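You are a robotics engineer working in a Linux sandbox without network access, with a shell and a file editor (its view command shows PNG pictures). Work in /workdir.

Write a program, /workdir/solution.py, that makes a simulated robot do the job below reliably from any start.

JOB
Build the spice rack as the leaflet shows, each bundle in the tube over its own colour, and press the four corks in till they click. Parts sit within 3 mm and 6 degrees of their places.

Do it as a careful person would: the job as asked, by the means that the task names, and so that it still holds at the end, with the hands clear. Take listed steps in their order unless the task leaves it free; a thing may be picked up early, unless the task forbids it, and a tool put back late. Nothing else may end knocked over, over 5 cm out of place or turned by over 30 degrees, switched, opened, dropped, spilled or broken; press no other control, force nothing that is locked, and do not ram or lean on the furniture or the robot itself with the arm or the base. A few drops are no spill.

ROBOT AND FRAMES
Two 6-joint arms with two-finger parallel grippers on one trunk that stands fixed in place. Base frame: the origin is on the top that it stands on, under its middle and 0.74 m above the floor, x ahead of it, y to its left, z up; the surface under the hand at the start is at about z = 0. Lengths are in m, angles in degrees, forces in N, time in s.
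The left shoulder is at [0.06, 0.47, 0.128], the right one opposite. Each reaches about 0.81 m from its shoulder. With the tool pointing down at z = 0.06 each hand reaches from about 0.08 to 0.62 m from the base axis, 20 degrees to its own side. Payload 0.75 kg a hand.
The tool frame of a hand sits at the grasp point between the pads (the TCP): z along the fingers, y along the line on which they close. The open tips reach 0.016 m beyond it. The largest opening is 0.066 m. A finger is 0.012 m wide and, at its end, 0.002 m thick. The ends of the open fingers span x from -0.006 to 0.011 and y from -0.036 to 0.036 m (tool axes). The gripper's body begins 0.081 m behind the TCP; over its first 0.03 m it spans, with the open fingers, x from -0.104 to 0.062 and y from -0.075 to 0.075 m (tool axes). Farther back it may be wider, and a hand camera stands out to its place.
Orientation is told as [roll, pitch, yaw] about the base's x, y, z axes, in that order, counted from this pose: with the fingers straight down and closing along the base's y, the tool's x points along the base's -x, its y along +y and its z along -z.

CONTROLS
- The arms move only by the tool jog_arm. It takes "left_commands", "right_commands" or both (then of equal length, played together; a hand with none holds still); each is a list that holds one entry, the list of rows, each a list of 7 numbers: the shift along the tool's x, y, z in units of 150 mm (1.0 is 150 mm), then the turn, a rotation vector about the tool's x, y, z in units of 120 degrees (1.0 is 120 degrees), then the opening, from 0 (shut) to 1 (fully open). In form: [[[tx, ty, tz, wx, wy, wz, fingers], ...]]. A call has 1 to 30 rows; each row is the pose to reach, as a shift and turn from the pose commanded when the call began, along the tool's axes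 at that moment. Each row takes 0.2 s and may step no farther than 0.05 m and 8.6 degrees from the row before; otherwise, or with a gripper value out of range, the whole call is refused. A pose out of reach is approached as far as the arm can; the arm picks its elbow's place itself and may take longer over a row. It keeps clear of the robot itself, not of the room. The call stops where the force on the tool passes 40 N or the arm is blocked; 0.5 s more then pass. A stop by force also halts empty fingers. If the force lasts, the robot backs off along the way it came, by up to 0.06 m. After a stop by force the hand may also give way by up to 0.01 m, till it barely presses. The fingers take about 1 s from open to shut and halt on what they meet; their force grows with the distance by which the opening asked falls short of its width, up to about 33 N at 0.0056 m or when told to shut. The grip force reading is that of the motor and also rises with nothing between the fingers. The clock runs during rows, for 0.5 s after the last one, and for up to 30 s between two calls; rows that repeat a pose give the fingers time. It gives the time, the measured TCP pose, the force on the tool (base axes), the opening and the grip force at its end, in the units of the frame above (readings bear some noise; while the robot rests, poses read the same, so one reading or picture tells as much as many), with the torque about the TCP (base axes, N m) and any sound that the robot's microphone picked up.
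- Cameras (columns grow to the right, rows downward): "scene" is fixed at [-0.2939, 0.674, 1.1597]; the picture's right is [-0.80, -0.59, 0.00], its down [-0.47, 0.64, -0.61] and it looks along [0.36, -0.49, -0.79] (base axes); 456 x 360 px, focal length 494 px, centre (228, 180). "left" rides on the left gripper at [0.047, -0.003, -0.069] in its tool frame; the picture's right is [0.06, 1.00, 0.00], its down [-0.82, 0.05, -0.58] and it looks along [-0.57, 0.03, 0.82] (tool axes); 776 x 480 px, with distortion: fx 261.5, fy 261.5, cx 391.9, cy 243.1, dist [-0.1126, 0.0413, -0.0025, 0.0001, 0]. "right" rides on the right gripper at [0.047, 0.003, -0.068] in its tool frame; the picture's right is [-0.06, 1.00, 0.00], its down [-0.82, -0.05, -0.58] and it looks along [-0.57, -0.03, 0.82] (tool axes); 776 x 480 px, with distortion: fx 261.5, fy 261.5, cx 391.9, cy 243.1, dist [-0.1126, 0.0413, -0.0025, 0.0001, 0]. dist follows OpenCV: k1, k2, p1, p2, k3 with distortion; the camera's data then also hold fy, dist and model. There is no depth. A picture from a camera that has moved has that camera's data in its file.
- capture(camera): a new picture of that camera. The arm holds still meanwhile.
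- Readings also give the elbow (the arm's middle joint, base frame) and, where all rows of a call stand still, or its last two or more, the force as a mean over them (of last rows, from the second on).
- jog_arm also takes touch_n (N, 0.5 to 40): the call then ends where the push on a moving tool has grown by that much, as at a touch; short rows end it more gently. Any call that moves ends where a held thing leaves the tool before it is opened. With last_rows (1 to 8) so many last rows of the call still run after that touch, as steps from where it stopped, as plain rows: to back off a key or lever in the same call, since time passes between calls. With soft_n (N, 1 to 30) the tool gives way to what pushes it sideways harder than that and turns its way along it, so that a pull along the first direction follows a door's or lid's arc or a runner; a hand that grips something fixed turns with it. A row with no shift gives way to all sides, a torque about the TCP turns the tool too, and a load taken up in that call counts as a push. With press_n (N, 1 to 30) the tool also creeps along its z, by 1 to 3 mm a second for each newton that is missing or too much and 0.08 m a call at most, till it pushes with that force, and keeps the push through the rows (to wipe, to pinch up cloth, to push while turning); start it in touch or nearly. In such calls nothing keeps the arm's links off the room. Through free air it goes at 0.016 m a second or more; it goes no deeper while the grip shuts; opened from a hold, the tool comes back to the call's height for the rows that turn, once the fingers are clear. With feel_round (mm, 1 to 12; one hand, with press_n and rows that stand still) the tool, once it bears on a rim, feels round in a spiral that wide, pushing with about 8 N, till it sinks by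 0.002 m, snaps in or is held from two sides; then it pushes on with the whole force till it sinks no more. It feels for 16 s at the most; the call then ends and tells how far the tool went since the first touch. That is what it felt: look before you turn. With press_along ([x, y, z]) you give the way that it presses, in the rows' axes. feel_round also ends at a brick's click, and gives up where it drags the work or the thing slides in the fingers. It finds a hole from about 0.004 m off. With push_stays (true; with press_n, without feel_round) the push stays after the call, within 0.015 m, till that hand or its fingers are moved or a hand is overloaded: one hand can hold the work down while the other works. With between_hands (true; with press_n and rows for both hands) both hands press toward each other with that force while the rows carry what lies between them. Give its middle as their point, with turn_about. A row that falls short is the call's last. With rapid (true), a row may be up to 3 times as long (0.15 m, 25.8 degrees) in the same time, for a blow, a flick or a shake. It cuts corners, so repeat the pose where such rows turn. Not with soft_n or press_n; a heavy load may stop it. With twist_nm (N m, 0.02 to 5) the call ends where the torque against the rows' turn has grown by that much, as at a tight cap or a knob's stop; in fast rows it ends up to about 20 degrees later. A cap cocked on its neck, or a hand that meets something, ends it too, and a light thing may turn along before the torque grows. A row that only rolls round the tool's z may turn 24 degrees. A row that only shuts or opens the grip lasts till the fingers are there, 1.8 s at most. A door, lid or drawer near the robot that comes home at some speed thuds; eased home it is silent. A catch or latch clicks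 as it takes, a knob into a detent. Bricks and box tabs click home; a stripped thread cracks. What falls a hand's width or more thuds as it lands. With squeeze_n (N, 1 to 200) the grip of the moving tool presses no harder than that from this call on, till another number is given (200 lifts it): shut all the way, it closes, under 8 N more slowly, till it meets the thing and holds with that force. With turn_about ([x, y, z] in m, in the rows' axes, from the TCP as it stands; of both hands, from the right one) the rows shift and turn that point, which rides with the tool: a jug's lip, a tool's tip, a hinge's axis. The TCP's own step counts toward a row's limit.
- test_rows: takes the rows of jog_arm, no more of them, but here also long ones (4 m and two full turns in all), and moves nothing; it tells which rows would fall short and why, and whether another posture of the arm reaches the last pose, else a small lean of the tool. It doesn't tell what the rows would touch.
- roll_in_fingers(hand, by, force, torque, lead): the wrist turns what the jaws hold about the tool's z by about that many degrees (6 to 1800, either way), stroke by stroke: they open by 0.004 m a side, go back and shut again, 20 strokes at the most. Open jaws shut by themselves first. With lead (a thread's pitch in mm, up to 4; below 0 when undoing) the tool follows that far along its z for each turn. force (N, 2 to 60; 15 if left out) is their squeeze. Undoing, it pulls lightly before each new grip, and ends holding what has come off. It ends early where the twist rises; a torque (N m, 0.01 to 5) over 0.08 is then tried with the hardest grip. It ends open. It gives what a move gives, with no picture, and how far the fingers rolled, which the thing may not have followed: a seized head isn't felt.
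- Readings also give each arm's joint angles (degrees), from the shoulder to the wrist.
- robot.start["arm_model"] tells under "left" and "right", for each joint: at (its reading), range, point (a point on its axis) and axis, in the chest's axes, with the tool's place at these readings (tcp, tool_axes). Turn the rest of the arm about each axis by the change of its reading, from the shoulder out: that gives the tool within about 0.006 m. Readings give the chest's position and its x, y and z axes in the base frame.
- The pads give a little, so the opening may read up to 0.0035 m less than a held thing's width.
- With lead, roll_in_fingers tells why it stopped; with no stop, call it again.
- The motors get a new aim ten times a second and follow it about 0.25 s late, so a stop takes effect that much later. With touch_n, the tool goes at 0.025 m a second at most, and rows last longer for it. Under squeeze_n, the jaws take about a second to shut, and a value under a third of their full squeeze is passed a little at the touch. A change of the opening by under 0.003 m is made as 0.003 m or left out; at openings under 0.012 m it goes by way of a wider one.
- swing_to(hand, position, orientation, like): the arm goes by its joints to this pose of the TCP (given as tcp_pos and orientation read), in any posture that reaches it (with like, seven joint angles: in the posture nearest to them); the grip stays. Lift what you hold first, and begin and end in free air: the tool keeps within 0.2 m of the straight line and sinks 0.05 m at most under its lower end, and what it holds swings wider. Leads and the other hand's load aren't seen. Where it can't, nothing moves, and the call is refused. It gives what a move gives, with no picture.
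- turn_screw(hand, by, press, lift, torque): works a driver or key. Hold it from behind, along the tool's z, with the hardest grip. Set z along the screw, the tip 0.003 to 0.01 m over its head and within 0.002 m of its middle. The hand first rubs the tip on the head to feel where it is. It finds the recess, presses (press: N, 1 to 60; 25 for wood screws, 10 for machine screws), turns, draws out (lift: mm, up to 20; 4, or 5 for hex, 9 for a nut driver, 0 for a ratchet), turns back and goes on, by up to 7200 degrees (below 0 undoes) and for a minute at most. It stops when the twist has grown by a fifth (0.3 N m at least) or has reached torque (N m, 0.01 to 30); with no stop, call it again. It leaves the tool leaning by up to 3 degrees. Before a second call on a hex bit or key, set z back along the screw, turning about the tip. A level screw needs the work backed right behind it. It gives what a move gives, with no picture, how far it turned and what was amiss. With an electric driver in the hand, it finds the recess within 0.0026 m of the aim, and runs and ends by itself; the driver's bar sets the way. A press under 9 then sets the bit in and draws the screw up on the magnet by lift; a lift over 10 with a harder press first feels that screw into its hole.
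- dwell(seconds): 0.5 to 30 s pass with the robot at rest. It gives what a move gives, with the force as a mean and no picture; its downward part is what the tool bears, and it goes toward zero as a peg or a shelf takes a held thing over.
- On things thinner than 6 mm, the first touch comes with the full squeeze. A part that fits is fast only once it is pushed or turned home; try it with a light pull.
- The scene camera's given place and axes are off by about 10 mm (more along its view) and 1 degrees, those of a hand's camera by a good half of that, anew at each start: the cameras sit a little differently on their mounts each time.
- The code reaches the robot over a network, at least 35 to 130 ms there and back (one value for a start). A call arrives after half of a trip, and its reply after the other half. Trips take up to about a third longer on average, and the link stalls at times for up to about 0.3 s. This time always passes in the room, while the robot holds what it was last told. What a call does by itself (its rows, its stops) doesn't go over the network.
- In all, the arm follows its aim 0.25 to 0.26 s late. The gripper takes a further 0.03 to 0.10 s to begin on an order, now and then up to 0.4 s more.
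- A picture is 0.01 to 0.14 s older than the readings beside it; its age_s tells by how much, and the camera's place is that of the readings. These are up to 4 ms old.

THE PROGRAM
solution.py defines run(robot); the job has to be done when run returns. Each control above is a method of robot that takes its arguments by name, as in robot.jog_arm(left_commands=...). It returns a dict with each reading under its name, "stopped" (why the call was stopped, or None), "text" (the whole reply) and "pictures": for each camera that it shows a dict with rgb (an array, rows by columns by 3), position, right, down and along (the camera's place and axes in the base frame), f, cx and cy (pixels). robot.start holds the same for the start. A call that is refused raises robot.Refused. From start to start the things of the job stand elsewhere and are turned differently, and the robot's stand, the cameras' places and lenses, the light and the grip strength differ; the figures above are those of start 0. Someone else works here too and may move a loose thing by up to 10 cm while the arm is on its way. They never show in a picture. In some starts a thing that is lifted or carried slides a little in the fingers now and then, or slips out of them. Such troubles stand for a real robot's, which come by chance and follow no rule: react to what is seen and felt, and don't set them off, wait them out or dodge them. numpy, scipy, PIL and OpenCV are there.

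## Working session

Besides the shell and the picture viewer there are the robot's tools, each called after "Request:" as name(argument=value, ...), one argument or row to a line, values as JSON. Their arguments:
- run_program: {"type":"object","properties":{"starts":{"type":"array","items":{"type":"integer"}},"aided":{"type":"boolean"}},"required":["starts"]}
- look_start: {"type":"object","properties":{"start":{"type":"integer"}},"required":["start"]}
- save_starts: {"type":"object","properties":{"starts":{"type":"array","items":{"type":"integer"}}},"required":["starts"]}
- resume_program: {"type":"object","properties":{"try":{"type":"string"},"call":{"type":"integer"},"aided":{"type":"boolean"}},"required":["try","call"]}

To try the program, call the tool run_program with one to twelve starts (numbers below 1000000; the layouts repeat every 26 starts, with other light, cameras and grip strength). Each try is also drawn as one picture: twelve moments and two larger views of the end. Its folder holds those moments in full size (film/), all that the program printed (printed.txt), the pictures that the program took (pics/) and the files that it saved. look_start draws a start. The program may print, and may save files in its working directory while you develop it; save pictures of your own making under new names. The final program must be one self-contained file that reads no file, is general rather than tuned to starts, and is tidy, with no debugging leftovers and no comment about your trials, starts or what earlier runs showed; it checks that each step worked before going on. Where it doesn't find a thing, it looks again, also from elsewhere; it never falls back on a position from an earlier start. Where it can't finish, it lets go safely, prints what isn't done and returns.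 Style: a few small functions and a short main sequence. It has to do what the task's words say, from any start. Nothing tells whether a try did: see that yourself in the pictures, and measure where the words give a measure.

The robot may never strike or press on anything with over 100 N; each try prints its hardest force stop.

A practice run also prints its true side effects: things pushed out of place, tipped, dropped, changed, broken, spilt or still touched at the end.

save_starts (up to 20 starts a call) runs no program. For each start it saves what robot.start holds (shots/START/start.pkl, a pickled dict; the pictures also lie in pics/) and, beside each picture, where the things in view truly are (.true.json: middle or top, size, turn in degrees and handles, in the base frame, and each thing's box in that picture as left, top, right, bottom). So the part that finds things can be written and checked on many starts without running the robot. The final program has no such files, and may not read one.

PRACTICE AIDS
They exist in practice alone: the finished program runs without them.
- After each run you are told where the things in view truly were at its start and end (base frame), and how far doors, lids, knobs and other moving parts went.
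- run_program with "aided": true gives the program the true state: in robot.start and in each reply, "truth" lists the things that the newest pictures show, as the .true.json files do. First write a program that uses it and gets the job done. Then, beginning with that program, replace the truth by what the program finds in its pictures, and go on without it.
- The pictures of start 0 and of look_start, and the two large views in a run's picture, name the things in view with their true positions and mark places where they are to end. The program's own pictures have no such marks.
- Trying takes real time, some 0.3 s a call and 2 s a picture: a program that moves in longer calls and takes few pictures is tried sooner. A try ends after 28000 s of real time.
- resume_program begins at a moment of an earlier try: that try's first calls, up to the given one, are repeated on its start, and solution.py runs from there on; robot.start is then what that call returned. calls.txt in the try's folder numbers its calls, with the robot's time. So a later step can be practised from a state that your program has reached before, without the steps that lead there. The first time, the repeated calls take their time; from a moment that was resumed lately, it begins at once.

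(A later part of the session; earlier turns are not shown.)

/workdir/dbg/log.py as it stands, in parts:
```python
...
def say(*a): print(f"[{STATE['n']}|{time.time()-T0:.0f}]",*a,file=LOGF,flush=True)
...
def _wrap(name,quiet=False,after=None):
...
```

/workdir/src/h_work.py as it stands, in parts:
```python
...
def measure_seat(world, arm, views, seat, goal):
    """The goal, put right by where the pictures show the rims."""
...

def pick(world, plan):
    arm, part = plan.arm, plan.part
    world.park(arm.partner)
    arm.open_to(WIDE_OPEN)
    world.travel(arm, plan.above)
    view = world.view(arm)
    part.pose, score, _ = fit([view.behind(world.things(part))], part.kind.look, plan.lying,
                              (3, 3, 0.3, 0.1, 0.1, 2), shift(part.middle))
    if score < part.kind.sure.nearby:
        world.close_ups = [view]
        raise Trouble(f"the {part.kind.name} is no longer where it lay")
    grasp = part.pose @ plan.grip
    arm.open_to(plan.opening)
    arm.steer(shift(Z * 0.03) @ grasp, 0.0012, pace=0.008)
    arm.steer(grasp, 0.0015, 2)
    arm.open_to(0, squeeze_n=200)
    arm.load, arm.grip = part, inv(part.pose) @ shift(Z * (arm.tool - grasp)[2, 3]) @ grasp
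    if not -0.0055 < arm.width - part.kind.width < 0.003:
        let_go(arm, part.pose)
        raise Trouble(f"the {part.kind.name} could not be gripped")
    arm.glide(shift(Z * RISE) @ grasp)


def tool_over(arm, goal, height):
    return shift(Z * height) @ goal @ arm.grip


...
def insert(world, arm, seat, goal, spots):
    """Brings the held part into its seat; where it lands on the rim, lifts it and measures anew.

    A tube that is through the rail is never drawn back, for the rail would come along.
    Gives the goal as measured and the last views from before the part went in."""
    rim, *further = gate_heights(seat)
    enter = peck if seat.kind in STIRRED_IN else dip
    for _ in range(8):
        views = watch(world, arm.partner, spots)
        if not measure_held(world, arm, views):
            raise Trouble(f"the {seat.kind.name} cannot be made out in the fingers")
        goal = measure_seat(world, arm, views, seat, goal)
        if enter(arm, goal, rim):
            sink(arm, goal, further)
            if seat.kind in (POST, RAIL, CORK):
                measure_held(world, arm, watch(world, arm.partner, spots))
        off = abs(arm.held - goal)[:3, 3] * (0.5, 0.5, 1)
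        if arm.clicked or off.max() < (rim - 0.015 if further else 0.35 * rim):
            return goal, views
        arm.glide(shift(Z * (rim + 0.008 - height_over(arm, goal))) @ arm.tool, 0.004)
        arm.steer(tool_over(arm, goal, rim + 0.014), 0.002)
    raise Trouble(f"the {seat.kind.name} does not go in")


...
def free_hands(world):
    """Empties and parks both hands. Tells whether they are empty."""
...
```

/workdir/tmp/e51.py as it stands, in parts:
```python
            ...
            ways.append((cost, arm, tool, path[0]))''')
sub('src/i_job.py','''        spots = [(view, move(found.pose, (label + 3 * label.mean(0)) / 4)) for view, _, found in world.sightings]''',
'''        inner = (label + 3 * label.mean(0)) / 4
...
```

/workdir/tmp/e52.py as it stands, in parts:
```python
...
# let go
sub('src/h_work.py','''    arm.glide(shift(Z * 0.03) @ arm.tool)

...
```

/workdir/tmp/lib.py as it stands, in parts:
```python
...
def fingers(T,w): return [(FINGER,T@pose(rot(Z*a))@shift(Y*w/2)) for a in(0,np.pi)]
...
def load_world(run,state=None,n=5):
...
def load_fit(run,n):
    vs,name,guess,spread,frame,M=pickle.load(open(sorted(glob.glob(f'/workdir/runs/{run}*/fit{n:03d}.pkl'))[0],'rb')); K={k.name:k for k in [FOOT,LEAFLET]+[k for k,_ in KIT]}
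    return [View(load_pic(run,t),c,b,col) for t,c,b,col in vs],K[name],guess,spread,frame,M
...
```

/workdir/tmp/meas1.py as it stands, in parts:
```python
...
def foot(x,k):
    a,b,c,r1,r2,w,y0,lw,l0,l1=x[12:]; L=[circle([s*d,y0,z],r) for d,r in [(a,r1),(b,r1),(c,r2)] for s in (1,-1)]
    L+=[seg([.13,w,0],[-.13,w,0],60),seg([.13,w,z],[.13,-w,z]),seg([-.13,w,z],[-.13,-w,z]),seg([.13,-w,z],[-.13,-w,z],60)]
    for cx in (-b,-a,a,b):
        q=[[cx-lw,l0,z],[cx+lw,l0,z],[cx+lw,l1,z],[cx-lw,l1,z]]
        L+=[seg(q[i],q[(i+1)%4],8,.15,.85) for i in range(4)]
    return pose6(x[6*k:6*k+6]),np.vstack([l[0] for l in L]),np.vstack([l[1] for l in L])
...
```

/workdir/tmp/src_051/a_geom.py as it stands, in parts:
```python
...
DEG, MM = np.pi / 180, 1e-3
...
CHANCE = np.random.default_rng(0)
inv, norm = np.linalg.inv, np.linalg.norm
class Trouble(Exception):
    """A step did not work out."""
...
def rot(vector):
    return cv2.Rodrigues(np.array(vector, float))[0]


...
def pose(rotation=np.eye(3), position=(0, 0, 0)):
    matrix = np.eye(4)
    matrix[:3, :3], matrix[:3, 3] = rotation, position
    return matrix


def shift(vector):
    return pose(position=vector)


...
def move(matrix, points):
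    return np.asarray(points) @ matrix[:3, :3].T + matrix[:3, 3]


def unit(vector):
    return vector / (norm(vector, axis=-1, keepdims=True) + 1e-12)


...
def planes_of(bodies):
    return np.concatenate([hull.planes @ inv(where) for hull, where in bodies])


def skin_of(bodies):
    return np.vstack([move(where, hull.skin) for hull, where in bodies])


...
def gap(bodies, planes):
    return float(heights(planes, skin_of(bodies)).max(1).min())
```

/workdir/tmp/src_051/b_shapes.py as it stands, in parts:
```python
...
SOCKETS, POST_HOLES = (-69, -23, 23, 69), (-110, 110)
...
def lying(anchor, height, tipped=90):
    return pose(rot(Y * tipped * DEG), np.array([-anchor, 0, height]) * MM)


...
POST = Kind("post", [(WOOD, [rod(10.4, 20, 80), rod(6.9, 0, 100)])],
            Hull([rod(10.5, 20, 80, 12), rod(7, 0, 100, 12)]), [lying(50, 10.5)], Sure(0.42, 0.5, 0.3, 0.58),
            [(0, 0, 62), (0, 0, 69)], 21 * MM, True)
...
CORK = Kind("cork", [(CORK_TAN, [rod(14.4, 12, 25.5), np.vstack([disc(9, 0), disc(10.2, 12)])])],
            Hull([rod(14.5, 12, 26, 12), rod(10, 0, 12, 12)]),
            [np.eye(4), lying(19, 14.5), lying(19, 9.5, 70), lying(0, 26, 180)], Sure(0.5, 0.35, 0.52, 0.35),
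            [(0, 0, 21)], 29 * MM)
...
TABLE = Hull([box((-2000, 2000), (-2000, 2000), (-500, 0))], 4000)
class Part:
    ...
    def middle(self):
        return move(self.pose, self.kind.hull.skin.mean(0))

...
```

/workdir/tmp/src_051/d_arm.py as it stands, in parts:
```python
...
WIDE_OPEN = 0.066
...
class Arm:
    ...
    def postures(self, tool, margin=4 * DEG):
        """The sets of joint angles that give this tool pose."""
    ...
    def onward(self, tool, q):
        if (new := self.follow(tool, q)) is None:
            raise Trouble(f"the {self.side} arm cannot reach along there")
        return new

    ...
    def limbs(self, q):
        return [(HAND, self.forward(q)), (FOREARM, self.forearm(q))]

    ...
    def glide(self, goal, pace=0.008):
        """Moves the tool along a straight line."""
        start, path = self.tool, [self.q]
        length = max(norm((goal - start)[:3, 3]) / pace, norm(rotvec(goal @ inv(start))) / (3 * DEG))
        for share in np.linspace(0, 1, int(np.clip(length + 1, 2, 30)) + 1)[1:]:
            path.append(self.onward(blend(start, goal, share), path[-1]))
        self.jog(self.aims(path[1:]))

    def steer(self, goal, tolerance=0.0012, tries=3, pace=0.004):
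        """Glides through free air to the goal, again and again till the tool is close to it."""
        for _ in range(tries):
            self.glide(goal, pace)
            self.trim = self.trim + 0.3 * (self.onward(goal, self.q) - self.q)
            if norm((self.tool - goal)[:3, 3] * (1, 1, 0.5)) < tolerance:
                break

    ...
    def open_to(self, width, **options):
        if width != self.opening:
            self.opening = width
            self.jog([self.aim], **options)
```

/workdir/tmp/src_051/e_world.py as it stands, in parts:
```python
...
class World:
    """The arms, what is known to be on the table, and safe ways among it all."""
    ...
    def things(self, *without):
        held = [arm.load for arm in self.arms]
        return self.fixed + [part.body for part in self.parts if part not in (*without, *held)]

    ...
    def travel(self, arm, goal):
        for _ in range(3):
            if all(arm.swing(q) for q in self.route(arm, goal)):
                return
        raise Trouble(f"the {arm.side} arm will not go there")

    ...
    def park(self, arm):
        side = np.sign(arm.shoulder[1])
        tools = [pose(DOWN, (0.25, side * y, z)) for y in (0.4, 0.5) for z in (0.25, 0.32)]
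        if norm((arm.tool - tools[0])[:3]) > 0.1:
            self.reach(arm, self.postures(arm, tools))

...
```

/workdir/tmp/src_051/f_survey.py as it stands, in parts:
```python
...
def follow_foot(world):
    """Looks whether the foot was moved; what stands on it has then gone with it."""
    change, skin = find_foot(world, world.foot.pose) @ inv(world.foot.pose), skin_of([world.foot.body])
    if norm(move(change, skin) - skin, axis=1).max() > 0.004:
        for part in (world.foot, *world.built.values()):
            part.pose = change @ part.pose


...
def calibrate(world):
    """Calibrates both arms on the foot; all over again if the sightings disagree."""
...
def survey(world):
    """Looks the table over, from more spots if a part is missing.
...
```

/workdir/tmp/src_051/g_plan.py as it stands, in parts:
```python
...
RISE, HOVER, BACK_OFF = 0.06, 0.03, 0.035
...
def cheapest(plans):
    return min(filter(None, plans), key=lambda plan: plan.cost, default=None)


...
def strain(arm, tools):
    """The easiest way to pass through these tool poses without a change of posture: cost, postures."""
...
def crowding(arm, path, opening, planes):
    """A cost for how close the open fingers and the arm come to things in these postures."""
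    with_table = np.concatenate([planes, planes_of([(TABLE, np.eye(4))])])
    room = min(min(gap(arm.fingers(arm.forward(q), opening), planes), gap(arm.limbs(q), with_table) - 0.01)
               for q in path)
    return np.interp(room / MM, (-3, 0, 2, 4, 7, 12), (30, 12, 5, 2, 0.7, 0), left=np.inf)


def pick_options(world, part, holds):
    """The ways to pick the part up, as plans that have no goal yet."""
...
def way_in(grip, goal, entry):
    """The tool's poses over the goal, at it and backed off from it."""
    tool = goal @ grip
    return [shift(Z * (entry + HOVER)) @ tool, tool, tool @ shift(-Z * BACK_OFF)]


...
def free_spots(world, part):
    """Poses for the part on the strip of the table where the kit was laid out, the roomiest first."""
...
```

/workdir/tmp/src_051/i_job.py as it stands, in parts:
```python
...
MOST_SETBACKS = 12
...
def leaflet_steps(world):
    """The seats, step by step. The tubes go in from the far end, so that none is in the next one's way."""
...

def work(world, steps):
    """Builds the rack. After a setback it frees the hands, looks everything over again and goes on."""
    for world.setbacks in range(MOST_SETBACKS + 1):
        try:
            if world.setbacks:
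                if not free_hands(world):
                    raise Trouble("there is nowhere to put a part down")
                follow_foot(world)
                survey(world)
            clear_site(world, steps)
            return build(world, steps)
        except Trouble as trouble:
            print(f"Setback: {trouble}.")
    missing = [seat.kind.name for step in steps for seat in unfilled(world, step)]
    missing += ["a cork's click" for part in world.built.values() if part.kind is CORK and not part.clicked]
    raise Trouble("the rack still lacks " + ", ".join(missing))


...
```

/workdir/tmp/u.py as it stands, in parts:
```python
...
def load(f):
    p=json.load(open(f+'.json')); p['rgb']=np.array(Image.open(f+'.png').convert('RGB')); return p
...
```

```bash
cd /workdir; grep -h TRIAL runs/054_*/log.txt | wc -l; grep -h TRIAL runs/054_start10[36]/log.txt | sed 's/  */ /g' | cut -c1-110 | awk 'NR%4<2' | head -50; grep -h TRIAL runs/054_*/log.txt | grep -v "score 0.[5-9]\|score 1" | head
```

```text
249
[537|1158] TRIAL 0 depth 0.6 [-0. 0.4] z 1.5 1.5 spring [-0.3 0.4 -0.2] score 0.26 ''
[560|1194] TRIAL 1 depth 1.4 [-1. -0.6] z -0.9 0.4 spring [0.1 0.1 4. ] score 0.31 ''
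[567|1205] TRIAL 0 depth 2.9 [1.3 1.2] z 1.9 1.9 spring [-0.1 0.5 -1.8] score 0.27 ''
[590|1239] TRIAL 1 depth 2.0 [-0.8 -1. ] z -0.1 2.5 spring [0.2 0.6 3.4] score 0.41 ''
[597|1250] TRIAL 0 depth 3.8 [-3.9 -1. ] z -0.2 -0.2 spring [-0.4 0.7 -1. ] score 0.13 ''
[658|1384] TRIAL 0 depth 1.8 [ 2.8 -0.5] z -1.7 -1.7 spring [ 0.4 -0.2 0.5] score 0.53 ''
[666|1400] TRIAL 1 depth 1.7 [0.5 3. ] z 2.4 5.4 spring [ 0.5 -0.4 0.2] score 0.63 ''
[688|1441] TRIAL 0 depth 3.2 [0.8 0.6] z 1.0 1.0 spring [ 0.3 -0.3 0.1] score 0.67 ''
[696|1456] TRIAL 1 depth 2.5 [-1.5 1.4] z -1.0 0.1 spring [ 0.4 -0.3 0.1] score 0.70 ''
[718|1494] TRIAL 0 depth 1.5 [-0.9 0. ] z 0.0 0.0 spring [0.3 0.1 0.1] score 0.63 ''
[726|1510] TRIAL 1 depth 4.2 [ 0.5 -0.5] z -1.5 2.8 spring [ 0.4 -0.2 0.1] score 0.73 ''
[748|1549] TRIAL 0 depth 2.2 [0.8 0. ] z -0.9 -0.9 spring [ 0.3 -0.2 0. ] score 0.60 ''
[756|1566] TRIAL 1 depth 4.7 [ 3. -1.5] z -1.7 0.8 spring [ 0.2 -0.2 0. ] score 0.57 ''
[827|1716] TRIAL 0 depth 0.7 [-0.7 -0.6] z 1.5 1.5 spring [-0.3 -0. 0.1] score 0.57 ''
[835|1732] TRIAL 1 depth 2.6 [0.5 0.6] z 0.1 2.3 spring [-0. 0. 0.1] score 0.65 ''
[857|1777] TRIAL 0 depth 3.7 [-1.7 -2.3] z 1.0 1.0 spring [-0.2 0.2 0.2] score 0.66 ''
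[865|1792] TRIAL 1 depth 1.4 [-0.1 -0.8] z -0.5 3.3 spring [-0. 0. -0.2] score 0.62 ''
[887|1834] TRIAL 0 depth 4.0 [ 0.3 -1.4] z 0.9 0.9 spring [-0.2 0.1 0.2] score 0.65 ''
[895|1849] TRIAL 1 depth 3.9 [-1.1 -0.9] z 0.3 2.4 spring [ 0. -0. 0.1] score 0.61 ''
[917|1890] TRIAL 0 depth 3.3 [-4.3 -1.3] z 3.0 3.0 spring [-0.2 0.1 0.2] score 0.71 ''
[925|1909] TRIAL 1 depth 2.3 [-1.3 -1.5] z -1.2 -0.7 spring [-0.5 0.3 0.1] score 0.67 ''
[1011|2101] TRIAL 0 depth 3.0 [-0. 0.7] z 0.1 0.1 spring [-0.2 0.2 -0.3] score 0.63 ''
[1019|2116] TRIAL 1 depth 0.6 [-2.7 -0.6] z 1.0 3.9 spring [0.1 0.4 1.8] score 0.64 ''
[1041|2151] TRIAL 0 depth 3.4 [-0.3 1. ] z -1.4 -1.4 spring [ 0.7 0.4 -3.2] score 0.63 ''
[1049|2165] TRIAL 1 depth 1.1 [ 1.1 -1.6] z -0.2 4.3 spring [ 0.5 -0.2 0.4] score 0.59 ''
[1071|2197] TRIAL 0 depth 4.4 [0.2 0.7] z -0.8 -0.8 spring [-0.2 1.6 -3.8] score 0.63 ''
[1079|2210] TRIAL 1 depth 3.8 [-0.2 -0.5] z 2.0 5.1 spring [-0.4 -0.4 0.6] score 0.65 ''
[1101|2247] TRIAL 0 depth 3.6 [-3.2 -0.3] z -0.9 -0.9 spring [-0.4 0.4 -3.3] score 0.51 ''
[1109|2261] TRIAL 1 depth 3.0 [-2. 0.6] z -0.7 0.8 spring [-0.1 -0.1 0.4] score 0.54 ''
[499|1137] TRIAL 0 depth 0.8 [ 1.3 -1.1] z -0.9 -0.9 spring [-1.1 0.6 0.2] score 0.54 ''
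[507|1153] TRIAL 1 depth 3.4 [-0.7 0.2] z -0.9 1.3 spring [-0.3 -0.3 0.2] score 0.64 ''
[529|1188] TRIAL 0 depth 2.8 [1. 0.5] z -2.4 -2.4 spring [ 0.6 -0.2 -1.2] score 0.59 ''
[537|1203] TRIAL 1 depth 2.6 [-1.5 -0.3] z 0.7 1.6 spring [-0. 0.1 -0.4] score 0.69 ''
[559|1239] TRIAL 0 depth 1.9 [-1. -0.2] z 0.4 0.4 spring [ 0.3 0.2 -2.6] score 0.67 ''
[567|1252] TRIAL 1 depth 1.9 [ 0.2 -0.6] z -0.3 1.4 spring [-0.4 -0.2 0.2] score 0.65 ''
[589|1289] TRIAL 0 depth 4.8 [ 1.8 -0.6] z 0.3 0.3 spring [ 0.5 0.4 -0.5] score 0.65 ''
[597|1304] TRIAL 1 depth 2.3 [-0.3 2.4] z 0.3 0.9 spring [0.1 0. 0.7] score 0.68 ''
[657|1442] TRIAL 0 depth 1.6 [-0.5 1.7] z -0.5 -0.5 spring [-0.4 -0. -0.9] score 0.67 ''
[665|1455] TRIAL 1 depth 1.1 [ 0.4 -0.7] z 1.2 7.2 spring [-0.1 -0. -0.1] score 0.63 ''
[687|1489] TRIAL 0 depth 2.5 [ 0. -1.6] z 1.5 1.5 spring [-0.3 0.5 -1.6] score 0.68 ''
[695|1506] TRIAL 1 depth 3.0 [1.6 1.6] z -0.1 3.0 spring [ 0.3 0.1 -0. ] score 0.62 ''
[717|1543] TRIAL 0 depth 4.1 [-0.2 1.1] z 0.3 0.3 spring [-0.2 -0. 0.2] score 0.67 ''
[725|1558] TRIAL 1 depth 2.8 [ 1. -0.5] z -0.3 2.4 spring [ 0.2 0.1 -0.1] score 0.69 ''
[747|1596] TRIAL 0 depth 3.7 [-0.7 1.5] z -0.2 -0.2 spring [-0. 0.3 -0.3] score 0.68 ''
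[755|1611] TRIAL 1 depth 2.6 [-0.5 1.3] z -0.2 3.3 spring [0.3 0. 0.1] score 0.65 ''
[819|1744] TRIAL 0 depth 3.0 [-2.2 0.4] z -1.2 -1.2 spring [-0.9 0.2 -1.9] score 0.60 ''
[827|1761] TRIAL 1 depth 1.3 [0.6 0. ] z -0.7 1.2 spring [ 0.1 -0. 0.4] score 0.47 ''
[849|1803] TRIAL 0 depth 2.4 [1.7 0.4] z 0.2 0.2 spring [ 0. 0.3 -2.8] score 0.40 ''
[857|1820] TRIAL 1 depth 1.7 [1.6 0.8] z 1.6 3.5 spring [0.1 0. 0.4] score 0.40 ''
[879|1861] TRIAL 0 depth 4.5 [-0.8 -0.7] z -0.1 -0.1 spring [0.3 0.2 0.1] score 0.37 ''
[537|1158] TRIAL 0 depth 0.6 [-0.   0.4] z 1.5 1.5 spring [-0.3  0.4 -0.2] score 0.26 ''
[545|1171] TRIAL 1 depth 0.2 [0.8 2.4] z -1.0 0.8 spring [-0.4  0.2  2.6] score 0.33 ''
[552|1182] TRIAL 0 depth 2.8 [ 0.3 -0.9] z -0.2 -0.2 spring [0.  0.  0.1] score 0.31 ''
[560|1194] TRIAL 1 depth 1.4 [-1.  -0.6] z -0.9 0.4 spring [0.1 0.1 4. ] score 0.31 ''
[567|1205] TRIAL 0 depth 2.9 [1.3 1.2] z 1.9 1.9 spring [-0.1  0.5 -1.8] score 0.27 ''
[575|1217] TRIAL 1 depth 1.4 [0.5 1.9] z 1.0 3.2 spring [-0.6  0.8  0.4] score 0.35 ''
[582|1227] TRIAL 0 depth 3.0 [ 0.  -0.4] z -0.7 -0.7 spring [-0.2  0.3 -0. ] score 0.27 ''
[590|1239] TRIAL 1 depth 2.0 [-0.8 -1. ] z -0.1 2.5 spring [0.2 0.6 3.4] score 0.41 ''
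[597|1250] TRIAL 0 depth 3.8 [-3.9 -1. ] z -0.2 -0.2 spring [-0.4  0.7 -1. ] score 0.13 ''
[810|1831] TRIAL 1 depth 3.2 [ 0.4 -1.1] z -1.1 1.0 spring [ 0.1  0.1 -0.1] score 0.48 ''
```

```bash
cd /workdir && cat > tmp/t110.py <<'E'
exec(open('/workdir/tmp/lib.py').read())
w=load_world('052_start110',127); arm=w.arms[1]
across=skin_of([p.body for p in w.parts])[:,1]; w.strip=across.min()-.04,across.max()+.04
vs,k,guess,spread,frame,M=load_fit('052_start110',6)
print(frame)
tool=frame; post=[p for p in w.parts if p.kind is POST and p.middle[1]<0][0]
for name,held in (('before',guess),('after',M)):
    grip=inv(held)@tool
    goal=pose(guess[:3,:3],move(w.foot.pose,np.array([110,0,13])*MM))
    # keep azimuth
    c,path=strain(arm,way_in(grip,goal,0.02)); print(name,c,(goal@grip)[:3,2],[ (q/DEG).round() for q in path or []])
    print([(q/DEG).round() for q in arm.postures(goal@grip,-1)])
    for q in arm.postures(goal@grip,-1):
        print(gap(arm.limbs(q),planes_of([(TABLE,np.eye(4))])),gap(arm.limbs(q),planes_of(w.things(post))),crowding(arm,[q],.028,planes_of(w.things(post))))
print(arm.limits/DEG)
E
python tmp/t110.py; grep "^\[804" runs/052_start106/log.txt | cut -c1-200; grep -n "class Part" -A28 src/b_shapes.py
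```

```text
None
[804|2061] cork213,184/1.0 cork156,-113/1.0
[804|2068] plan cork 69 left cost 2.6 open 45 from [ 155.7 -112.7   14. ] above [-79.  41.  55.  -6.  70.  25.] toolz [ 2.1 -1.5 -9.7] toolx [-7.8  5.7 -2.6] grip [-2.1 -0.  28.7]
97:class Part:
98-    def __init__(self, kind, where, home=False):
99-        self.kind, self.pose, self.home = kind, where, home
100-        self.clicked = self.doubted = False
101-
102-    @property
103-    def body(self):
104-        return self.kind.hull, self.pose
105-
106-    @property
107-    def middle(self):
108-        return move(self.pose, self.kind.hull.skin.mean(0))
109-
110-    @property
111-    def upside_down(self):
112-        return self.pose[2, 2] < -0.5
113-
114-    def clear_of(self, other):
115-        return gap([self.body], planes_of([other.body])) > -0.005 and norm(self.middle - other.middle) > 0.012Traceback (most recent call last):
  File "/workdir/tmp/t110.py", line 8, in <module>
    grip=inv(held)@tool
         ~~~~~~~~~^~~~~
ValueError: matmul: Input operand 1 does not have enough dimensions (has 0, gufunc core with signature (n?,k),(k,m?)->(n?,m?) requires 1)
```

```bash
cd /workdir && python - <<'E'
s=open('tmp/t110.py').read()
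s=s.replace("tool=frame; ","tz=unit(np.array([4.2,8.7,-2.6])); tx=np.array([-1.1,-2.3,-9.7]); tx=unit(tx-tz*(tx@tz)); tool=pose(np.c_[tx,np.cross(tz,tx),tz],move(guess,np.array([-8,0,64.2])*MM)); ")
open('tmp/t110.py','w').write(s)
E
python tmp/t110.py
```

```text
None
before 0.06958392458298222 [ 0.42  0.87 -0.26] [array([ 71.,   4., 141.,  10., -40.,  -6.]), array([ 71.,  14., 142.,   9., -51.,  -4.]), array([ 72.,   9., 148.,  10., -53.,  -4.])]
[array([  71.,   14.,  142., -171.,   51.,  176.]), array([ 71.,  14., 142.,   9., -51.,  -4.])]
0.031522370874881744 0.025460034608840942 0.0
0.031522370874881744 0.025460034608840942 0.0
after inf [ 0.33  0.7  -0.63] []
[array([  70.,    5.,  131., -149.,    8.,  153.]), array([ 70.,   5., 131.,  31.,  -8., -27.])]
0.067978635430336 0.03626751899719238 0.0
0.067978635430336 0.03626751899719238 0.0
[[-175.    -60.     21.23 -175.   -105.   -175.  ]
 [ 175.     70.    178.    175.    126.    175.  ]]
```

```bash
cd /workdir && cp -r src tmp/src_052 && python - <<'E'
p='src/h_work.py'; s=open(p).read()
def sub(old,new):
    global s
    assert s.count(old)==1,old; s=s.replace(old,new)
sub('''def pick(world, plan):
    arm, part = plan.arm, plan.part
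    world.park(arm.partner)
    arm.open_to(WIDE_OPEN)
    world.travel(arm, plan.above)
    view = world.view(arm)
''','''def approach(world, plan):
    world.park(plan.arm.partner)
    plan.arm.open_to(WIDE_OPEN)
    world.travel(plan.arm, plan.above)


def seize(plan, where):
    """Shuts the fingers on the part at this pose."""
    arm, grasp = plan.arm, where @ plan.grip
    arm.open_to(plan.opening)
    arm.steer(shift(Z * 0.03) @ grasp, 0.0012, pace=0.008)
    arm.steer(grasp, 0.0015, 2)
    arm.open_to(0, squeeze_n=200)
    arm.load, arm.grip = plan.part, inv(where) @ shift(Z * (arm.tool - grasp)[2, 3]) @ grasp


def pick(world, plan):
    arm, part = plan.arm, plan.part
    approach(world, plan)
    view = world.view(arm)
''')
sub('''    grasp = part.pose @ plan.grip
    arm.open_to(plan.opening)
    arm.steer(shift(Z * 0.03) @ grasp, 0.0012, pace=0.008)
    arm.steer(grasp, 0.0015, 2)
    arm.open_to(0, squeeze_n=200)
    arm.load, arm.grip = part, inv(part.pose) @ shift(Z * (arm.tool - grasp)[2, 3]) @ grasp
''','''    seize(plan, part.pose)
''')
sub('''    arm.glide(shift(Z * RISE) @ grasp)
''','''    arm.glide(shift(Z * RISE) @ part.pose @ plan.grip)
''')
sub('''        goal = measure_seat(world, arm, views, seat, goal)
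        if enter''','''        goal = measure_seat(world, arm, views, seat, goal)
        if min(abs(arm.onward(tool_over(arm, goal, height), arm.q)[4]) for height in (0, rim)) < 12 * DEG:
            raise Trouble(f"the {seat.kind.name} has swivelled too far in the fingers")
        if enter''')
s+='''

def uncork(world, x):
    """Takes a doubtful cork off its tube by feel, however it sits there, and lays it on the table."""
    cork, row = world.built[CORK, x], world.foot.pose[:, 0]
    plan = cheapest(option._replace(cost=option.cost + 20 * abs((option.lying @ option.grip)[:, 1] @ row))
                    for option in pick_options(world, cork, [(0, 0, 27)]))
    if plan:
        approach(world, plan)
        seize(plan._replace(opening=0.058), plan.lying)
        del world.built[CORK, x]
        cork.home, cork.pose = False, shift(Z * 0.008)
        cork.pose = free_spots(world, cork)[0]
        if not plan.arm.holding:
            let_go(plan.arm, cork.pose)
        free_hands(world)
'''
open(p,'w').write(s)
p='src/i_job.py'; s=open(p).read()
sub('''def work(world, steps):
    """Builds the rack. After a setback it frees the hands, looks everything over again and goes on."""
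    for world.setbacks in range(MOST_SETBACKS + 1):
        try:
            if world.setbacks:
                if not free_hands(world):
                    raise Trouble("there is nowhere to put a part down")
                follow_foot(world)
                survey(world)
''','''def recover(world):
    """Frees the hands and looks everything over again."""
    if not free_hands(world):
        raise Trouble("there is nowhere to put a part down")
    follow_foot(world)
    for (kind, x), part in list(world.built.items()):
        if kind is CORK and part.doubted:
            uncork(world, x)
    survey(world)


def work(world, steps):
    """Builds the rack, going on after each setback from how things then stand."""
    for world.setbacks in range(MOST_SETBACKS + 1):
        try:
            if world.setbacks:
                recover(world)
''')
open(p,'w').write(s)
E
awk 'length>110{print FILENAME": "FNR}' src/*.py
cat > dbg/rel.py <<'E'
_let_go=let_go
DONE=[]
def let_go(arm, where):
    if arm.load and arm.load.kind is CORK and where[2,3]>0.1 and len(DONE)<6 and (STATE.setdefault('k',0)%2==0 or len(DONE)>=3):
        DONE.append(1); STATE['force']=True
        mode=len(DONE)%3
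        try:
            if mode==1:
                say('TEST nominal')
            else:
                ang=CHANCE.choice([-1,1])*(30 if mode==2 else 22)*DEG
                side=unit(CHANCE.normal(0,1,3)*(1,1,0))*(.004 if mode==2 else .006)
                say('TEST askew',ang/DEG,side*1000)
                arm.glide(tool_over(arm,where,.03),.004)
                g=where@shift(Z*.013)@pose(rot(arm.grip[:3,1]*ang))@shift(-Z*.013)
                arm.steer(tool_over(arm,shift(side)@g,.03)); arm.glide(tool_over(arm,shift(side)@g,.016),.003)
        except Trouble as e: say('TEST trouble',e)
    if where[2,3]>0.1 and arm.load.kind is CORK: STATE['k']=STATE.get('k',0)+1
    _let_go(arm,where)
_ss=seen_seated
def seen_seated(*a):
    r=_ss(*a)
    if STATE.pop('force',False): say('TEST seated',r); return False
    return r
_wrap('uncork')
def _run(robot):
    world=World(robot); STATE['world']=world; calibrate(world); survey(world)
    steps=leaflet_steps(world); del steps[-2]
    try: work(world,steps)
    except Trouble as e: print(e)
E
python build.py log rel; python - <<'E'
exec(open('/workdir/tmp/lib.py').read())
w=load_world('052_start103',952)
across=skin_of([p.body for p in w.parts])[:,1]; w.strip=-.45,.45
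for x in SOCKETS:
    cork,row=w.built[CORK,x],w.foot.pose[:,0]
    plan = cheapest(option._replace(cost=option.cost + 20 * abs((option.lying @ option.grip)[:, 1] @ row)) for option in pick_options(w, cork, [(0, 0, 27)]))
    T=plan.lying@plan.grip
    print(x,plan.cost,plan.arm.side,T[:3,2],T[:,1]@row,skin_of(plan.arm.fingers(T,.058))[:,2].min(),gap(plan.arm.fingers(T,.058),planes_of(w.things(cork))))
cork.home,cork.pose=False,shift(Z*.008); print(free_spots(w,cork)[0])
E
```

```text
1845 lines
-69 1.3904418344526632 left [ 0.  0. -1.] 0.0 0.17951787399340835 0.015761226415634155
-23 6.632345246005616 left [ 0.02 -0.26 -0.97] -0.2588190451025207 0.17870247724512964 0.015296638011932373
23 1.5967894247059036 right [ 0.09  0.49 -0.87] -2.7755575615628914e-17 0.17815894077393274 0.014901489019393921
69 6.634707170159949 right [ 0.11  0.23 -0.97] -0.2588190451025212 0.17898578168517598 0.015712231397628784
[[1.   0.   0.   0.2 ]
 [0.   1.   0.   0.08]
 [0.   0.   1.   0.01]
 [0.   0.   0.   1.  ]]
```

Request:
run_program(
  starts=[103,106,101,108],
)

```text
start 103: the program ran to its end; ended at 2147 s after 1343 calls; force stops 0; side effects: none; picture: runs/055_start103/film.png
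truly, at the start (base frame, m): basalt foot middle [0.346, 0.041, 0.017], turned -102.0 degrees; rack post middle [0.401, 0.248, 0.011], turned 11.0 degrees; rack post middle [0.251, -0.352, 0.011], turned -109.0 degrees; rack rail middle [0.196, 0.395, 0.008], turned -92.0 degrees; spice tube middle [0.269, -0.237, 0.013], turned 91.0 degrees; spice tube middle [0.265, -0.19, 0.013], turned 90.0 degrees; spice tube middle [0.265, -0.15, 0.013], turned 90.0 degrees; spice tube middle [0.466, -0.231, 0.013], turned 87.0 degrees; vanilla bundle middle [0.234, -0.298, 0.008], turned 89.0 degrees; cinnamon bundle middle [0.431, -0.13, 0.008], turned 85.0 degrees; lemongrass bundle middle [0.434, -0.174, 0.008], turned 88.0 degrees; vetiver bundle middle [0.443, -0.309, 0.008], turned 108.0 degrees; tube cork middle [0.351, -0.405, 0.013], turned 55.0 degrees; tube cork middle [0.574, -0.314, 0.013], turned 136.0 degrees; tube cork middle [0.472, 0.088, 0.013], turned 152.0 degrees; tube cork middle [0.29, 0.322, 0.013], turned 148.0 degrees
truly, at the end (base frame, m): basalt foot middle [0.346, 0.041, 0.017], turned -102.0 degrees; rack post middle [0.369, 0.149, 0.063], turned 42.0 degrees; rack post middle [0.324, -0.067, 0.063], turned 134.0 degrees; rack rail middle [0.346, 0.041, 0.101], turned -102.0 degrees; spice tube middle [0.36, 0.108, 0.093], turned 124.0 degrees; spice tube middle [0.351, 0.063, 0.093], turned 124.0 degrees; spice tube middle [0.341, 0.019, 0.093], turned -163.0 degrees; spice tube middle [0.333, -0.026, 0.093], turned -128.0 degrees; vanilla bundle middle [0.234, -0.298, 0.008], turned 89.0 degrees; cinnamon bundle middle [0.431, -0.13, 0.008], turned 85.0 degrees; lemongrass bundle middle [0.434, -0.174, 0.008], turned 88.0 degrees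; vetiver bundle middle [0.443, -0.309, 0.008], turned 108.0 degrees; tube cork middle [0.333, -0.026, 0.174], turned 6.0 degrees; tube cork middle [0.351, 0.063, 0.174], turned 80.0 degrees; tube cork middle [0.341, 0.019, 0.174], turned 120.0 degrees; tube cork middle [0.36, 0.108, 0.174], turned 120.0 degrees
Setback: the cork may have missed its seat.
Setback: the cork may have missed its seat.
Setback: the cork may have missed its seat.
Setback: the cork may have missed its seat.
Setback: the cork may have missed its seat.
Setback: the cork may have missed its seat.
Setback: the cork is no longer where it lay.

start 106: the program ran to its end; ended at 2231 s after 1387 calls; force stops 0; side effects: none; picture: runs/055_start106/film.png
truly, at the start (base frame, m): basalt foot middle [0.346, 0.011, 0.017], turned -171.0 degrees; rack post middle [0.291, 0.361, 0.011], turned -1.0 degrees; rack post middle [0.22, -0.279, 0.011], turned 88.0 degrees; rack rail middle [0.196, 0.401, 0.008], turned -89.0 degrees; spice tube middle [0.241, -0.186, 0.013], turned 93.0 degrees; spice tube middle [0.265, -0.14, 0.013], turned 90.0 degrees; spice tube middle [0.253, -0.093, 0.013], turned 89.0 degrees; spice tube middle [0.441, -0.171, 0.013], turned 89.0 degrees; vanilla bundle middle [0.256, -0.234, 0.008], turned 88.0 degrees; cinnamon bundle middle [0.426, -0.089, 0.008], turned 89.0 degrees; lemongrass bundle middle [0.435, -0.13, 0.008], turned 90.0 degrees; vetiver bundle middle [0.421, -0.219, 0.008], turned 89.0 degrees; tube cork middle [0.301, -0.429, 0.013], turned -52.0 degrees; tube cork middle [0.556, -0.215, 0.013], turned -65.0 degrees; tube cork middle [0.214, 0.185, 0.013], turned -19.0 degrees; tube cork middle [0.402, 0.422, 0.013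], turned 101.0 degrees
truly, at the end (base frame, m): basalt foot middle [0.346, 0.011, 0.017], turned -171.0 degrees; rack post middle [0.237, -0.007, 0.063], turned 36.0 degrees; rack post middle [0.455, 0.027, 0.063], turned 72.0 degrees; rack rail middle [0.346, 0.01, 0.101], turned -171.0 degrees; spice tube middle [0.414, 0.021, 0.093], turned 174.0 degrees; spice tube middle [0.369, 0.014, 0.093], turned 164.0 degrees; spice tube middle [0.323, 0.007, 0.093], turned 42.0 degrees; spice tube middle [0.278, 0.0, 0.093], turned -176.0 degrees; vanilla bundle middle [0.256, -0.234, 0.008], turned 88.0 degrees; cinnamon bundle middle [0.426, -0.089, 0.008], turned 89.0 degrees; lemongrass bundle middle [0.435, -0.13, 0.008], turned 90.0 degrees; vetiver bundle middle [0.421, -0.219, 0.008], turned 89.0 degrees; tube cork middle [0.278, 0.0, 0.175], turned -137.0 degrees; tube cork middle [0.392, -0.37, 0.013], turned 151.0 degrees; tube cork middle [0.323, 0.007, 0.175], turned 106.0 degrees; tube cork middle [0.369, 0.014, 0.175], turned -42.0 degrees
Setback: the cork may have missed its seat.
Setback: the cork may have missed its seat.
Setback: the cork may have missed its seat.
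Setback: the cork is no longer where it lay.
Setback: the cork may have missed its seat.
Setback: the cork may have missed its seat.
Setback: the cork is no longer where it lay.
Setback: the cork is no longer where it lay.
Setback: the cork is no longer where it lay.
Setback: the cork is no longer where it lay.
Setback: the cork may have missed its seat.
Setback: the cork is no longer where it lay.
Setback: the cork is no longer where it lay.
the rack still lacks cork, a cork's click, a cork's click, a cork's click

start 101: the program ran to its end; ended at 2432 s after 1517 calls; force stops 0; side effects: none; picture: runs/055_start101/film.png
truly, at the start (base frame, m): basalt foot middle [0.249, 0.109, 0.017], turned 7.0 degrees; rack post middle [0.179, 0.362, 0.011], turned 6.0 degrees; rack post middle [0.25, -0.285, 0.011], turned 71.0 degrees; rack rail middle [0.188, 0.245, 0.008], turned 2.0 degrees; spice tube middle [0.219, -0.184, 0.013], turned 89.0 degrees; spice tube middle [0.215, -0.14, 0.013], turned 90.0 degrees; spice tube middle [0.185, -0.051, 0.013], turned 95.0 degrees; spice tube middle [0.408, -0.176, 0.013], turned 92.0 degrees; vanilla bundle middle [0.205, -0.23, 0.008], turned 90.0 degrees; cinnamon bundle middle [0.38, -0.054, 0.008], turned 105.0 degrees; lemongrass bundle middle [0.385, -0.13, 0.008], turned 90.0 degrees; vetiver bundle middle [0.387, -0.252, 0.008], turned 95.0 degrees; tube cork middle [0.369, -0.352, 0.013], turned -29.0 degrees; tube cork middle [0.23, 0.001, 0.013], turned 9.0 degrees; tube cork middle [0.264, 0.38, 0.013], turned -169.0 degrees; spice rack leaflet middle [0.566, 0.085, 0.133], turned -90.0 degrees
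truly, at the end (base frame, m): basalt foot middle [0.249, 0.109, 0.017], turned 7.0 degrees; rack post middle [0.358, 0.123, 0.063], turned 19.0 degrees; rack post middle [0.14, 0.095, 0.063], turned 105.0 degrees; rack rail middle [0.249, 0.109, 0.101], turned 7.0 degrees; spice tube middle [0.227, 0.106, 0.093], turned -178.0 degrees; spice tube middle [0.272, 0.112, 0.093], turned 177.0 degrees; spice tube middle [0.318, 0.118, 0.093], turned -161.0 degrees; spice tube middle [0.181, 0.1, 0.093], turned -174.0 degrees; vanilla bundle middle [0.205, -0.233, 0.008], turned 90.0 degrees; cinnamon bundle middle [0.38, -0.054, 0.008], turned 105.0 degrees; lemongrass bundle middle [0.385, -0.13, 0.008], turned 90.0 degrees; vetiver bundle middle [0.387, -0.252, 0.008], turned 95.0 degrees; tube cork middle [0.227, 0.107, 0.175], turned 173.0 degrees; tube cork middle [0.251, -0.191, 0.013], turned 35.0 degrees; tube cork middle [0.181, 0.101, 0.175], turned -135.0 degrees; tube cork middle [0.317, 0.118, 0.175], turned 140.0 degrees
Setback: the cork may have missed its seat.
Setback: the cork is no longer where it lay.
Setback: the cork may have missed its seat.
Setback: the cork is no longer where it lay.
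Setback: the cork may have missed its seat.
Setback: the cork is no longer where it lay.
Setback: the cork may have missed its seat.
Setback: the cork may have missed its seat.
Setback: the cork may have missed its seat.
Setback: the cork is no longer where it lay.
Setback: the cork may have missed its seat.
Setback: the cork is no longer where it lay.
Setback: no cork can be taken.
the rack still lacks cork, a cork's click, a cork's click, a cork's click

start 108: the program ran to its end; ended at 2365 s after 1519 calls; force stops 0; side effects: none; picture: runs/055_start108/film.png
truly, at the start (base frame, m): basalt foot middle [0.351, -0.033, 0.017], turned -159.0 degrees; rack post middle [0.265, 0.253, 0.011], turned -29.0 degrees; rack post middle [0.229, -0.43, 0.011], turned 86.0 degrees; rack rail middle [0.317, 0.122, 0.008], turned -176.0 degrees; spice tube middle [0.259, -0.335, 0.013], turned 88.0 degrees; spice tube middle [0.265, -0.29, 0.013], turned 90.0 degrees; spice tube middle [0.353, -0.191, 0.013], turned 91.0 degrees; spice tube middle [0.445, -0.33, 0.013], turned 90.0 degrees; vanilla bundle middle [0.221, -0.383, 0.008], turned 89.0 degrees; cinnamon bundle middle [0.435, -0.24, 0.008], turned 90.0 degrees; lemongrass bundle middle [0.429, -0.274, 0.008], turned 90.0 degrees; vetiver bundle middle [0.451, -0.39, 0.008], turned 101.0 degrees; tube cork middle [0.38, -0.508, 0.013], turned -136.0 degrees; tube cork middle [0.589, -0.42, 0.013], turned 157.0 degrees; tube cork middle [0.221, -0.222, 0.013], turned 75.0 degrees; tube cork middle [0.297, 0.369, 0.013], turned 149.0 degrees
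truly, at the end (base frame, m): basalt foot middle [0.351, -0.033, 0.017], turned -159.0 degrees; rack post middle [0.453, 0.007, 0.063], turned 2.0 degrees; rack post middle [0.248, -0.073, 0.063], turned 53.0 degrees; rack rail middle [0.35, -0.033, 0.101], turned -159.0 degrees; spice tube middle [0.329, -0.041, 0.093], turned -172.0 degrees; spice tube middle [0.372, -0.025, 0.093], turned 179.0 degrees; spice tube middle [0.415, -0.008, 0.093], turned -145.0 degrees; spice tube middle [0.286, -0.058, 0.093], turned 162.0 degrees; vanilla bundle middle [0.221, -0.383, 0.008], turned 89.0 degrees; cinnamon bundle middle [0.435, -0.24, 0.008], turned 90.0 degrees; lemongrass bundle middle [0.429, -0.274, 0.008], turned 90.0 degrees; vetiver bundle middle [0.451, -0.39, 0.008], turned 101.0 degrees; tube cork middle [0.329, -0.041, 0.174], turned -71.0 degrees; tube cork middle [0.286, -0.058, 0.174], turned 82.0 degrees; tube cork middle [0.372, -0.025, 0.174], turned -68.0 degrees; tube cork middle [0.415, -0.008, 0.174], turned 92.0 degrees
Setback: the cork may have missed its seat.
Setback: the cork may have missed its seat.
Setback: the cork may have missed its seat.
Setback: the cork is no longer where it lay.
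Setback: the cork may have missed its seat.
Setback: the cork cannot be made out in the fingers.
Setback: the cork may have missed its seat.
Setback: the cork is no longer where it lay.
Setback: the cork may have missed its seat.
Setback: the cork is no longer where it lay.
Setback: the cork is no longer where it lay.
Setback: the cork is no longer where it lay.
```

```bash
cd /workdir; for r in 106 101; do grep -h "TEST\|TROUBLE\|\] plan cork\|^\[[0-9|]*\] \(cork\|vani\)\|heard\|uncork" runs/055_start$r/log.txt | sed 's/  */ /g; s/ above.*//; s/vani.*//' | cut -c1-130; echo; done; python - <<'E'
import re,subprocess
for r in ('106','101','108'):
    L=open(f'/workdir/runs/055_start{r}/log.txt').read().split('\n')
    print(r,[re.search(r'fit#(\d+)',L[i-1])[1] for i,l in enumerate(L) if 'TROUBLE the cork is no longer' in l])
E
```

```text
[439|932] plan cork 23 left cost 2.4 open 45 from [400.8 422.5 14. ]
[470|1021] TEST nominal
[478|1032] TEST seated True
[478|1032] TROUBLE the cork may have missed its seat
[485|1042] uncork
[536|1110] cork441,-320/1.0 cork303,-428/1.0 cork557,-214/1.0 cork213,184/1.0 
[536|1127] plan cork 23 left cost 2.5 open 45 from [212.9 184.5 14. ]
[576|1238] plan cork 69 right cost 2.5 open 45 from [ 441.3 -320.4 14. ]
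[608|1319] TEST askew -29.999999999999996 [ 2. -3.4 -0. ]
[620|1340] TEST seated False
[620|1340] TROUBLE the cork may have missed its seat
[625|1348] uncork
[673|1415] cork303,-428/1.0 cork559,-215/1.0 cork201,167/1.0 
[673|1421] plan cork 69 right cost 2.5 open 45 from [ 302.9 -428. 14. ]
[711|1519] plan cork -69 right cost 2.7 open 45 from [201. 167.2 14. ]
[744|1601] TEST askew 22.0 [ 5.9 1.2 -0. ]
[755|1629] TEST seated True
[755|1629] TROUBLE the cork may have missed its seat
[761|1638] uncork
[818|1725] cork557,-214/1.0 cork215,167/0.0 
[818|1726] plan cork -23 left cost 3.1 open 45 from [214.9 167.5 14.3]
[821|1736] TROUBLE the cork is no longer where it lay
[855|1786] cork557,-214/1.0 cork214,168/0.3 
[855|1787] plan cork -69 right cost 2.7 open 45 from [ 557.4 -214. 14. ]
[884|1870] TEST nominal
[892|1882] TEST seated True
[892|1882] TROUBLE the cork may have missed its seat
[900|1894] uncork
[946|1957] cork320,240/1.0 cork216,166/0.3 
[946|1960] plan cork -23 left cost 2.9 open 45 from [320.3 240. 14. ]
[974|2042] TEST askew -29.999999999999996 [-0.8 -3.9 0. ]
[985|2063] TEST seated False
[985|2063] TROUBLE the cork may have missed its seat
[991|2073] uncork
[1037|2140] cork408,-344/-1.0 cork213,166/1.0 
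[1037|2143] plan cork -69 left cost 2.8 open 45 from [212.9 166.3 14. ]
[1040|2153] TROUBLE the cork is no longer where it lay
[1074|2195] cork409,-344/-1.0 cork215,168/0.0 
[1074|2196] plan cork -23 left cost 3.7 open 45 from [214.6 167.5 14.3]
[1078|2205] TROUBLE the cork is no longer where it lay
[1112|2246] cork408,-344/-1.0 cork219,170/1.0 
[1112|2248] plan cork -69 left cost 3.2 open 45 from [219.3 170. 14. ]
[1115|2257] TROUBLE the cork is no longer where it lay
[1149|2303] cork408,-344/-1.0 cork216,168/0.0 
[1149|2303] plan cork -23 left cost 3.6 open 45 from [215.5 167.9 14.3]
[1152|2313] TROUBLE the cork is no longer where it lay
[1186|2356] cork408,-344/-1.0 cork214,168/0.3 
[1186|2357] plan cork -69 left cost 4.2 open 45 from [214.3 167.6 14.1]
[1214|2434] TEST askew -22.0 [ 5.6 2. -0. ]
[1225|2453] TEST seated True
[1225|2453] TROUBLE the cork may have missed its seat
[1231|2460] uncork
[1278|2516] cork408,-344/-1.0 cork202,158/1.0 
[1278|2518] plan cork -23 left cost 2.8 open 45 from [202.2 158.1 14. ]
[1316|2623] plan cork TABLE [ 393. -373.] right cost 7.6 open 45 from [ 408.4 -344.1 11.9]
[1334|2654] plan cork -69 right cost 5.0 open 45 from [ 383.7 -364. 17.2]
[1340|2660] TROUBLE the cork is no longer where it lay
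[1375|2703] cork394,-370/-1.0 
[1375|2704] plan cork TABLE [ 399. -360.] right cost 7.2 open 45 from [ 394. -370. 11.9]
[1378|2711] TROUBLE the cork is no longer where it lay

[462|1076] plan cork -23 left cost 2.3 open 45 from [258.5 383.2 14. ]
[515|1234] TEST nominal
[524|1246] TEST seated True
[524|1246] TROUBLE the cork may have missed its seat
[530|1255] uncork
[576|1314] cork228,4/1.0 cork524,-210/1.0 cork367,-349/1.0 cork203,303/1.0 
[576|1330] plan cork -69 left cost 2.4 open 45 from [202.6 303.2 14. ]
[579|1348] TROUBLE the cork is no longer where it lay
[613|1388] cork228,4/1.0 cork524,-210/1.0 cork367,-349/1.0 cork203,303/0.0 
[613|1395] plan cork -69 left cost 2.5 open 45 from [227.7 4. 14. ]
[652|1491] plan cork -23 right cost 3.0 open 45 from [ 367.5 -349. 14. ]
[684|1565] TEST askew 29.999999999999996 [-1. -3.9 -0. ]
[685|1569] TEST trouble the right arm cannot reach along there
[693|1577] TEST seated True
[693|1577] TROUBLE the cork may have missed its seat
[698|1585] uncork
[747|1653] cork524,-210/1.0 cork200,-79/1.0 cork202,303/1.0 
[747|1663] plan cork 23 left cost 2.3 open 45 from [202.4 303.4 14. ]
[750|1676] TROUBLE the cork is no longer where it lay
[784|1725] cork524,-210/1.0 cork200,-79/1.0 cork202,301/0.3 
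[784|1732] plan cork -23 left cost 2.6 open 45 from [199.9 -79. 14. ]
[823|1837] plan cork 23 left cost 3.6 open 45 from [202.4 301. 14.1]
[861|1922] TEST askew -22.0 [-4.5 4. 0. ]
[873|1945] TEST seated True
[873|1945] TROUBLE the cork may have missed its seat
[881|1956] uncork
[929|2020] cork524,-210/1.0 cork217,-79/1.0 
[929|2024] plan cork 69 left cost 2.8 open 45 from [216.6 -78.7 14. ]
[933|2037] TROUBLE the cork is no longer where it lay
[969|2083] cork524,-210/1.0 cork218,-79/0.0 
[969|2083] plan cork 69 right cost 3.7 open 45 from [218. -79.4 14.2]
[1009|2192] TEST nominal
[1018|2202] TEST seated True
[1018|2202] TROUBLE the cork may have missed its seat
[1023|2208] uncork
[1074|2276] cork524,-210/1.0 cork199,-79/1.0 
[1074|2280] plan cork 69 left cost 3.0 open 45 from [198.6 -79.1 14. ]
[1104|2361] TEST askew -29.999999999999996 [-0.7 3.9 -0. ]
[1115|2378] TEST seated False
[1115|2378] TROUBLE the cork may have missed its seat
[1123|2389] uncork
[1173|2451] cork524,-211/1.0 cork205,-74/0.3 
[1173|2452] plan cork 69 right cost 3.0 open 45 from [ 523.6 -210.6 14.1]
[1199|2520] TEST askew 22.0 [-2.3 5.5 -0. ]
[1200|2525] TEST trouble the right arm cannot reach along there
[1201|2528] jog_arm {} ['heard: thud']
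[1203|2531] TROUBLE the cork may have missed its seat
[1208|2537] uncork
[1251|2594] cork205,-69/1.0 cork254,-186/-1.0 
[1251|2596] plan cork 23 left cost 2.7 open 45 from [205.1 -68.6 14. ]
[1256|2608] TROUBLE the cork is no longer where it lay
[1294|2660] cork206,-73/0.3 cork249,-189/1.0 
[1294|2661] plan cork 23 right cost 3.4 open 45 from [205.8 -72.9 14.1]
[1331|2745] TEST seated True
[1331|2745] TROUBLE the cork may have missed its seat
[1338|2755] uncork
[1388|2813] cork200,-41/1.0 cork249,-189/1.0 
[1388|2816] plan cork 69 left cost 2.5 open 45 from [199.6 -41.4 14. ]
[1426|2901] plan cork 23 right cost 5.9 open 45 from [ 249.4 -188.8 14.1]
[1432|2910] TROUBLE the cork is no longer where it lay
[1501|3003] 

106 ['188', '223', '224', '225', '226', '262', '263']
101 ['149', '184', '219', '272', '307']
108 ['187', '228', '246', '265', '266']
```

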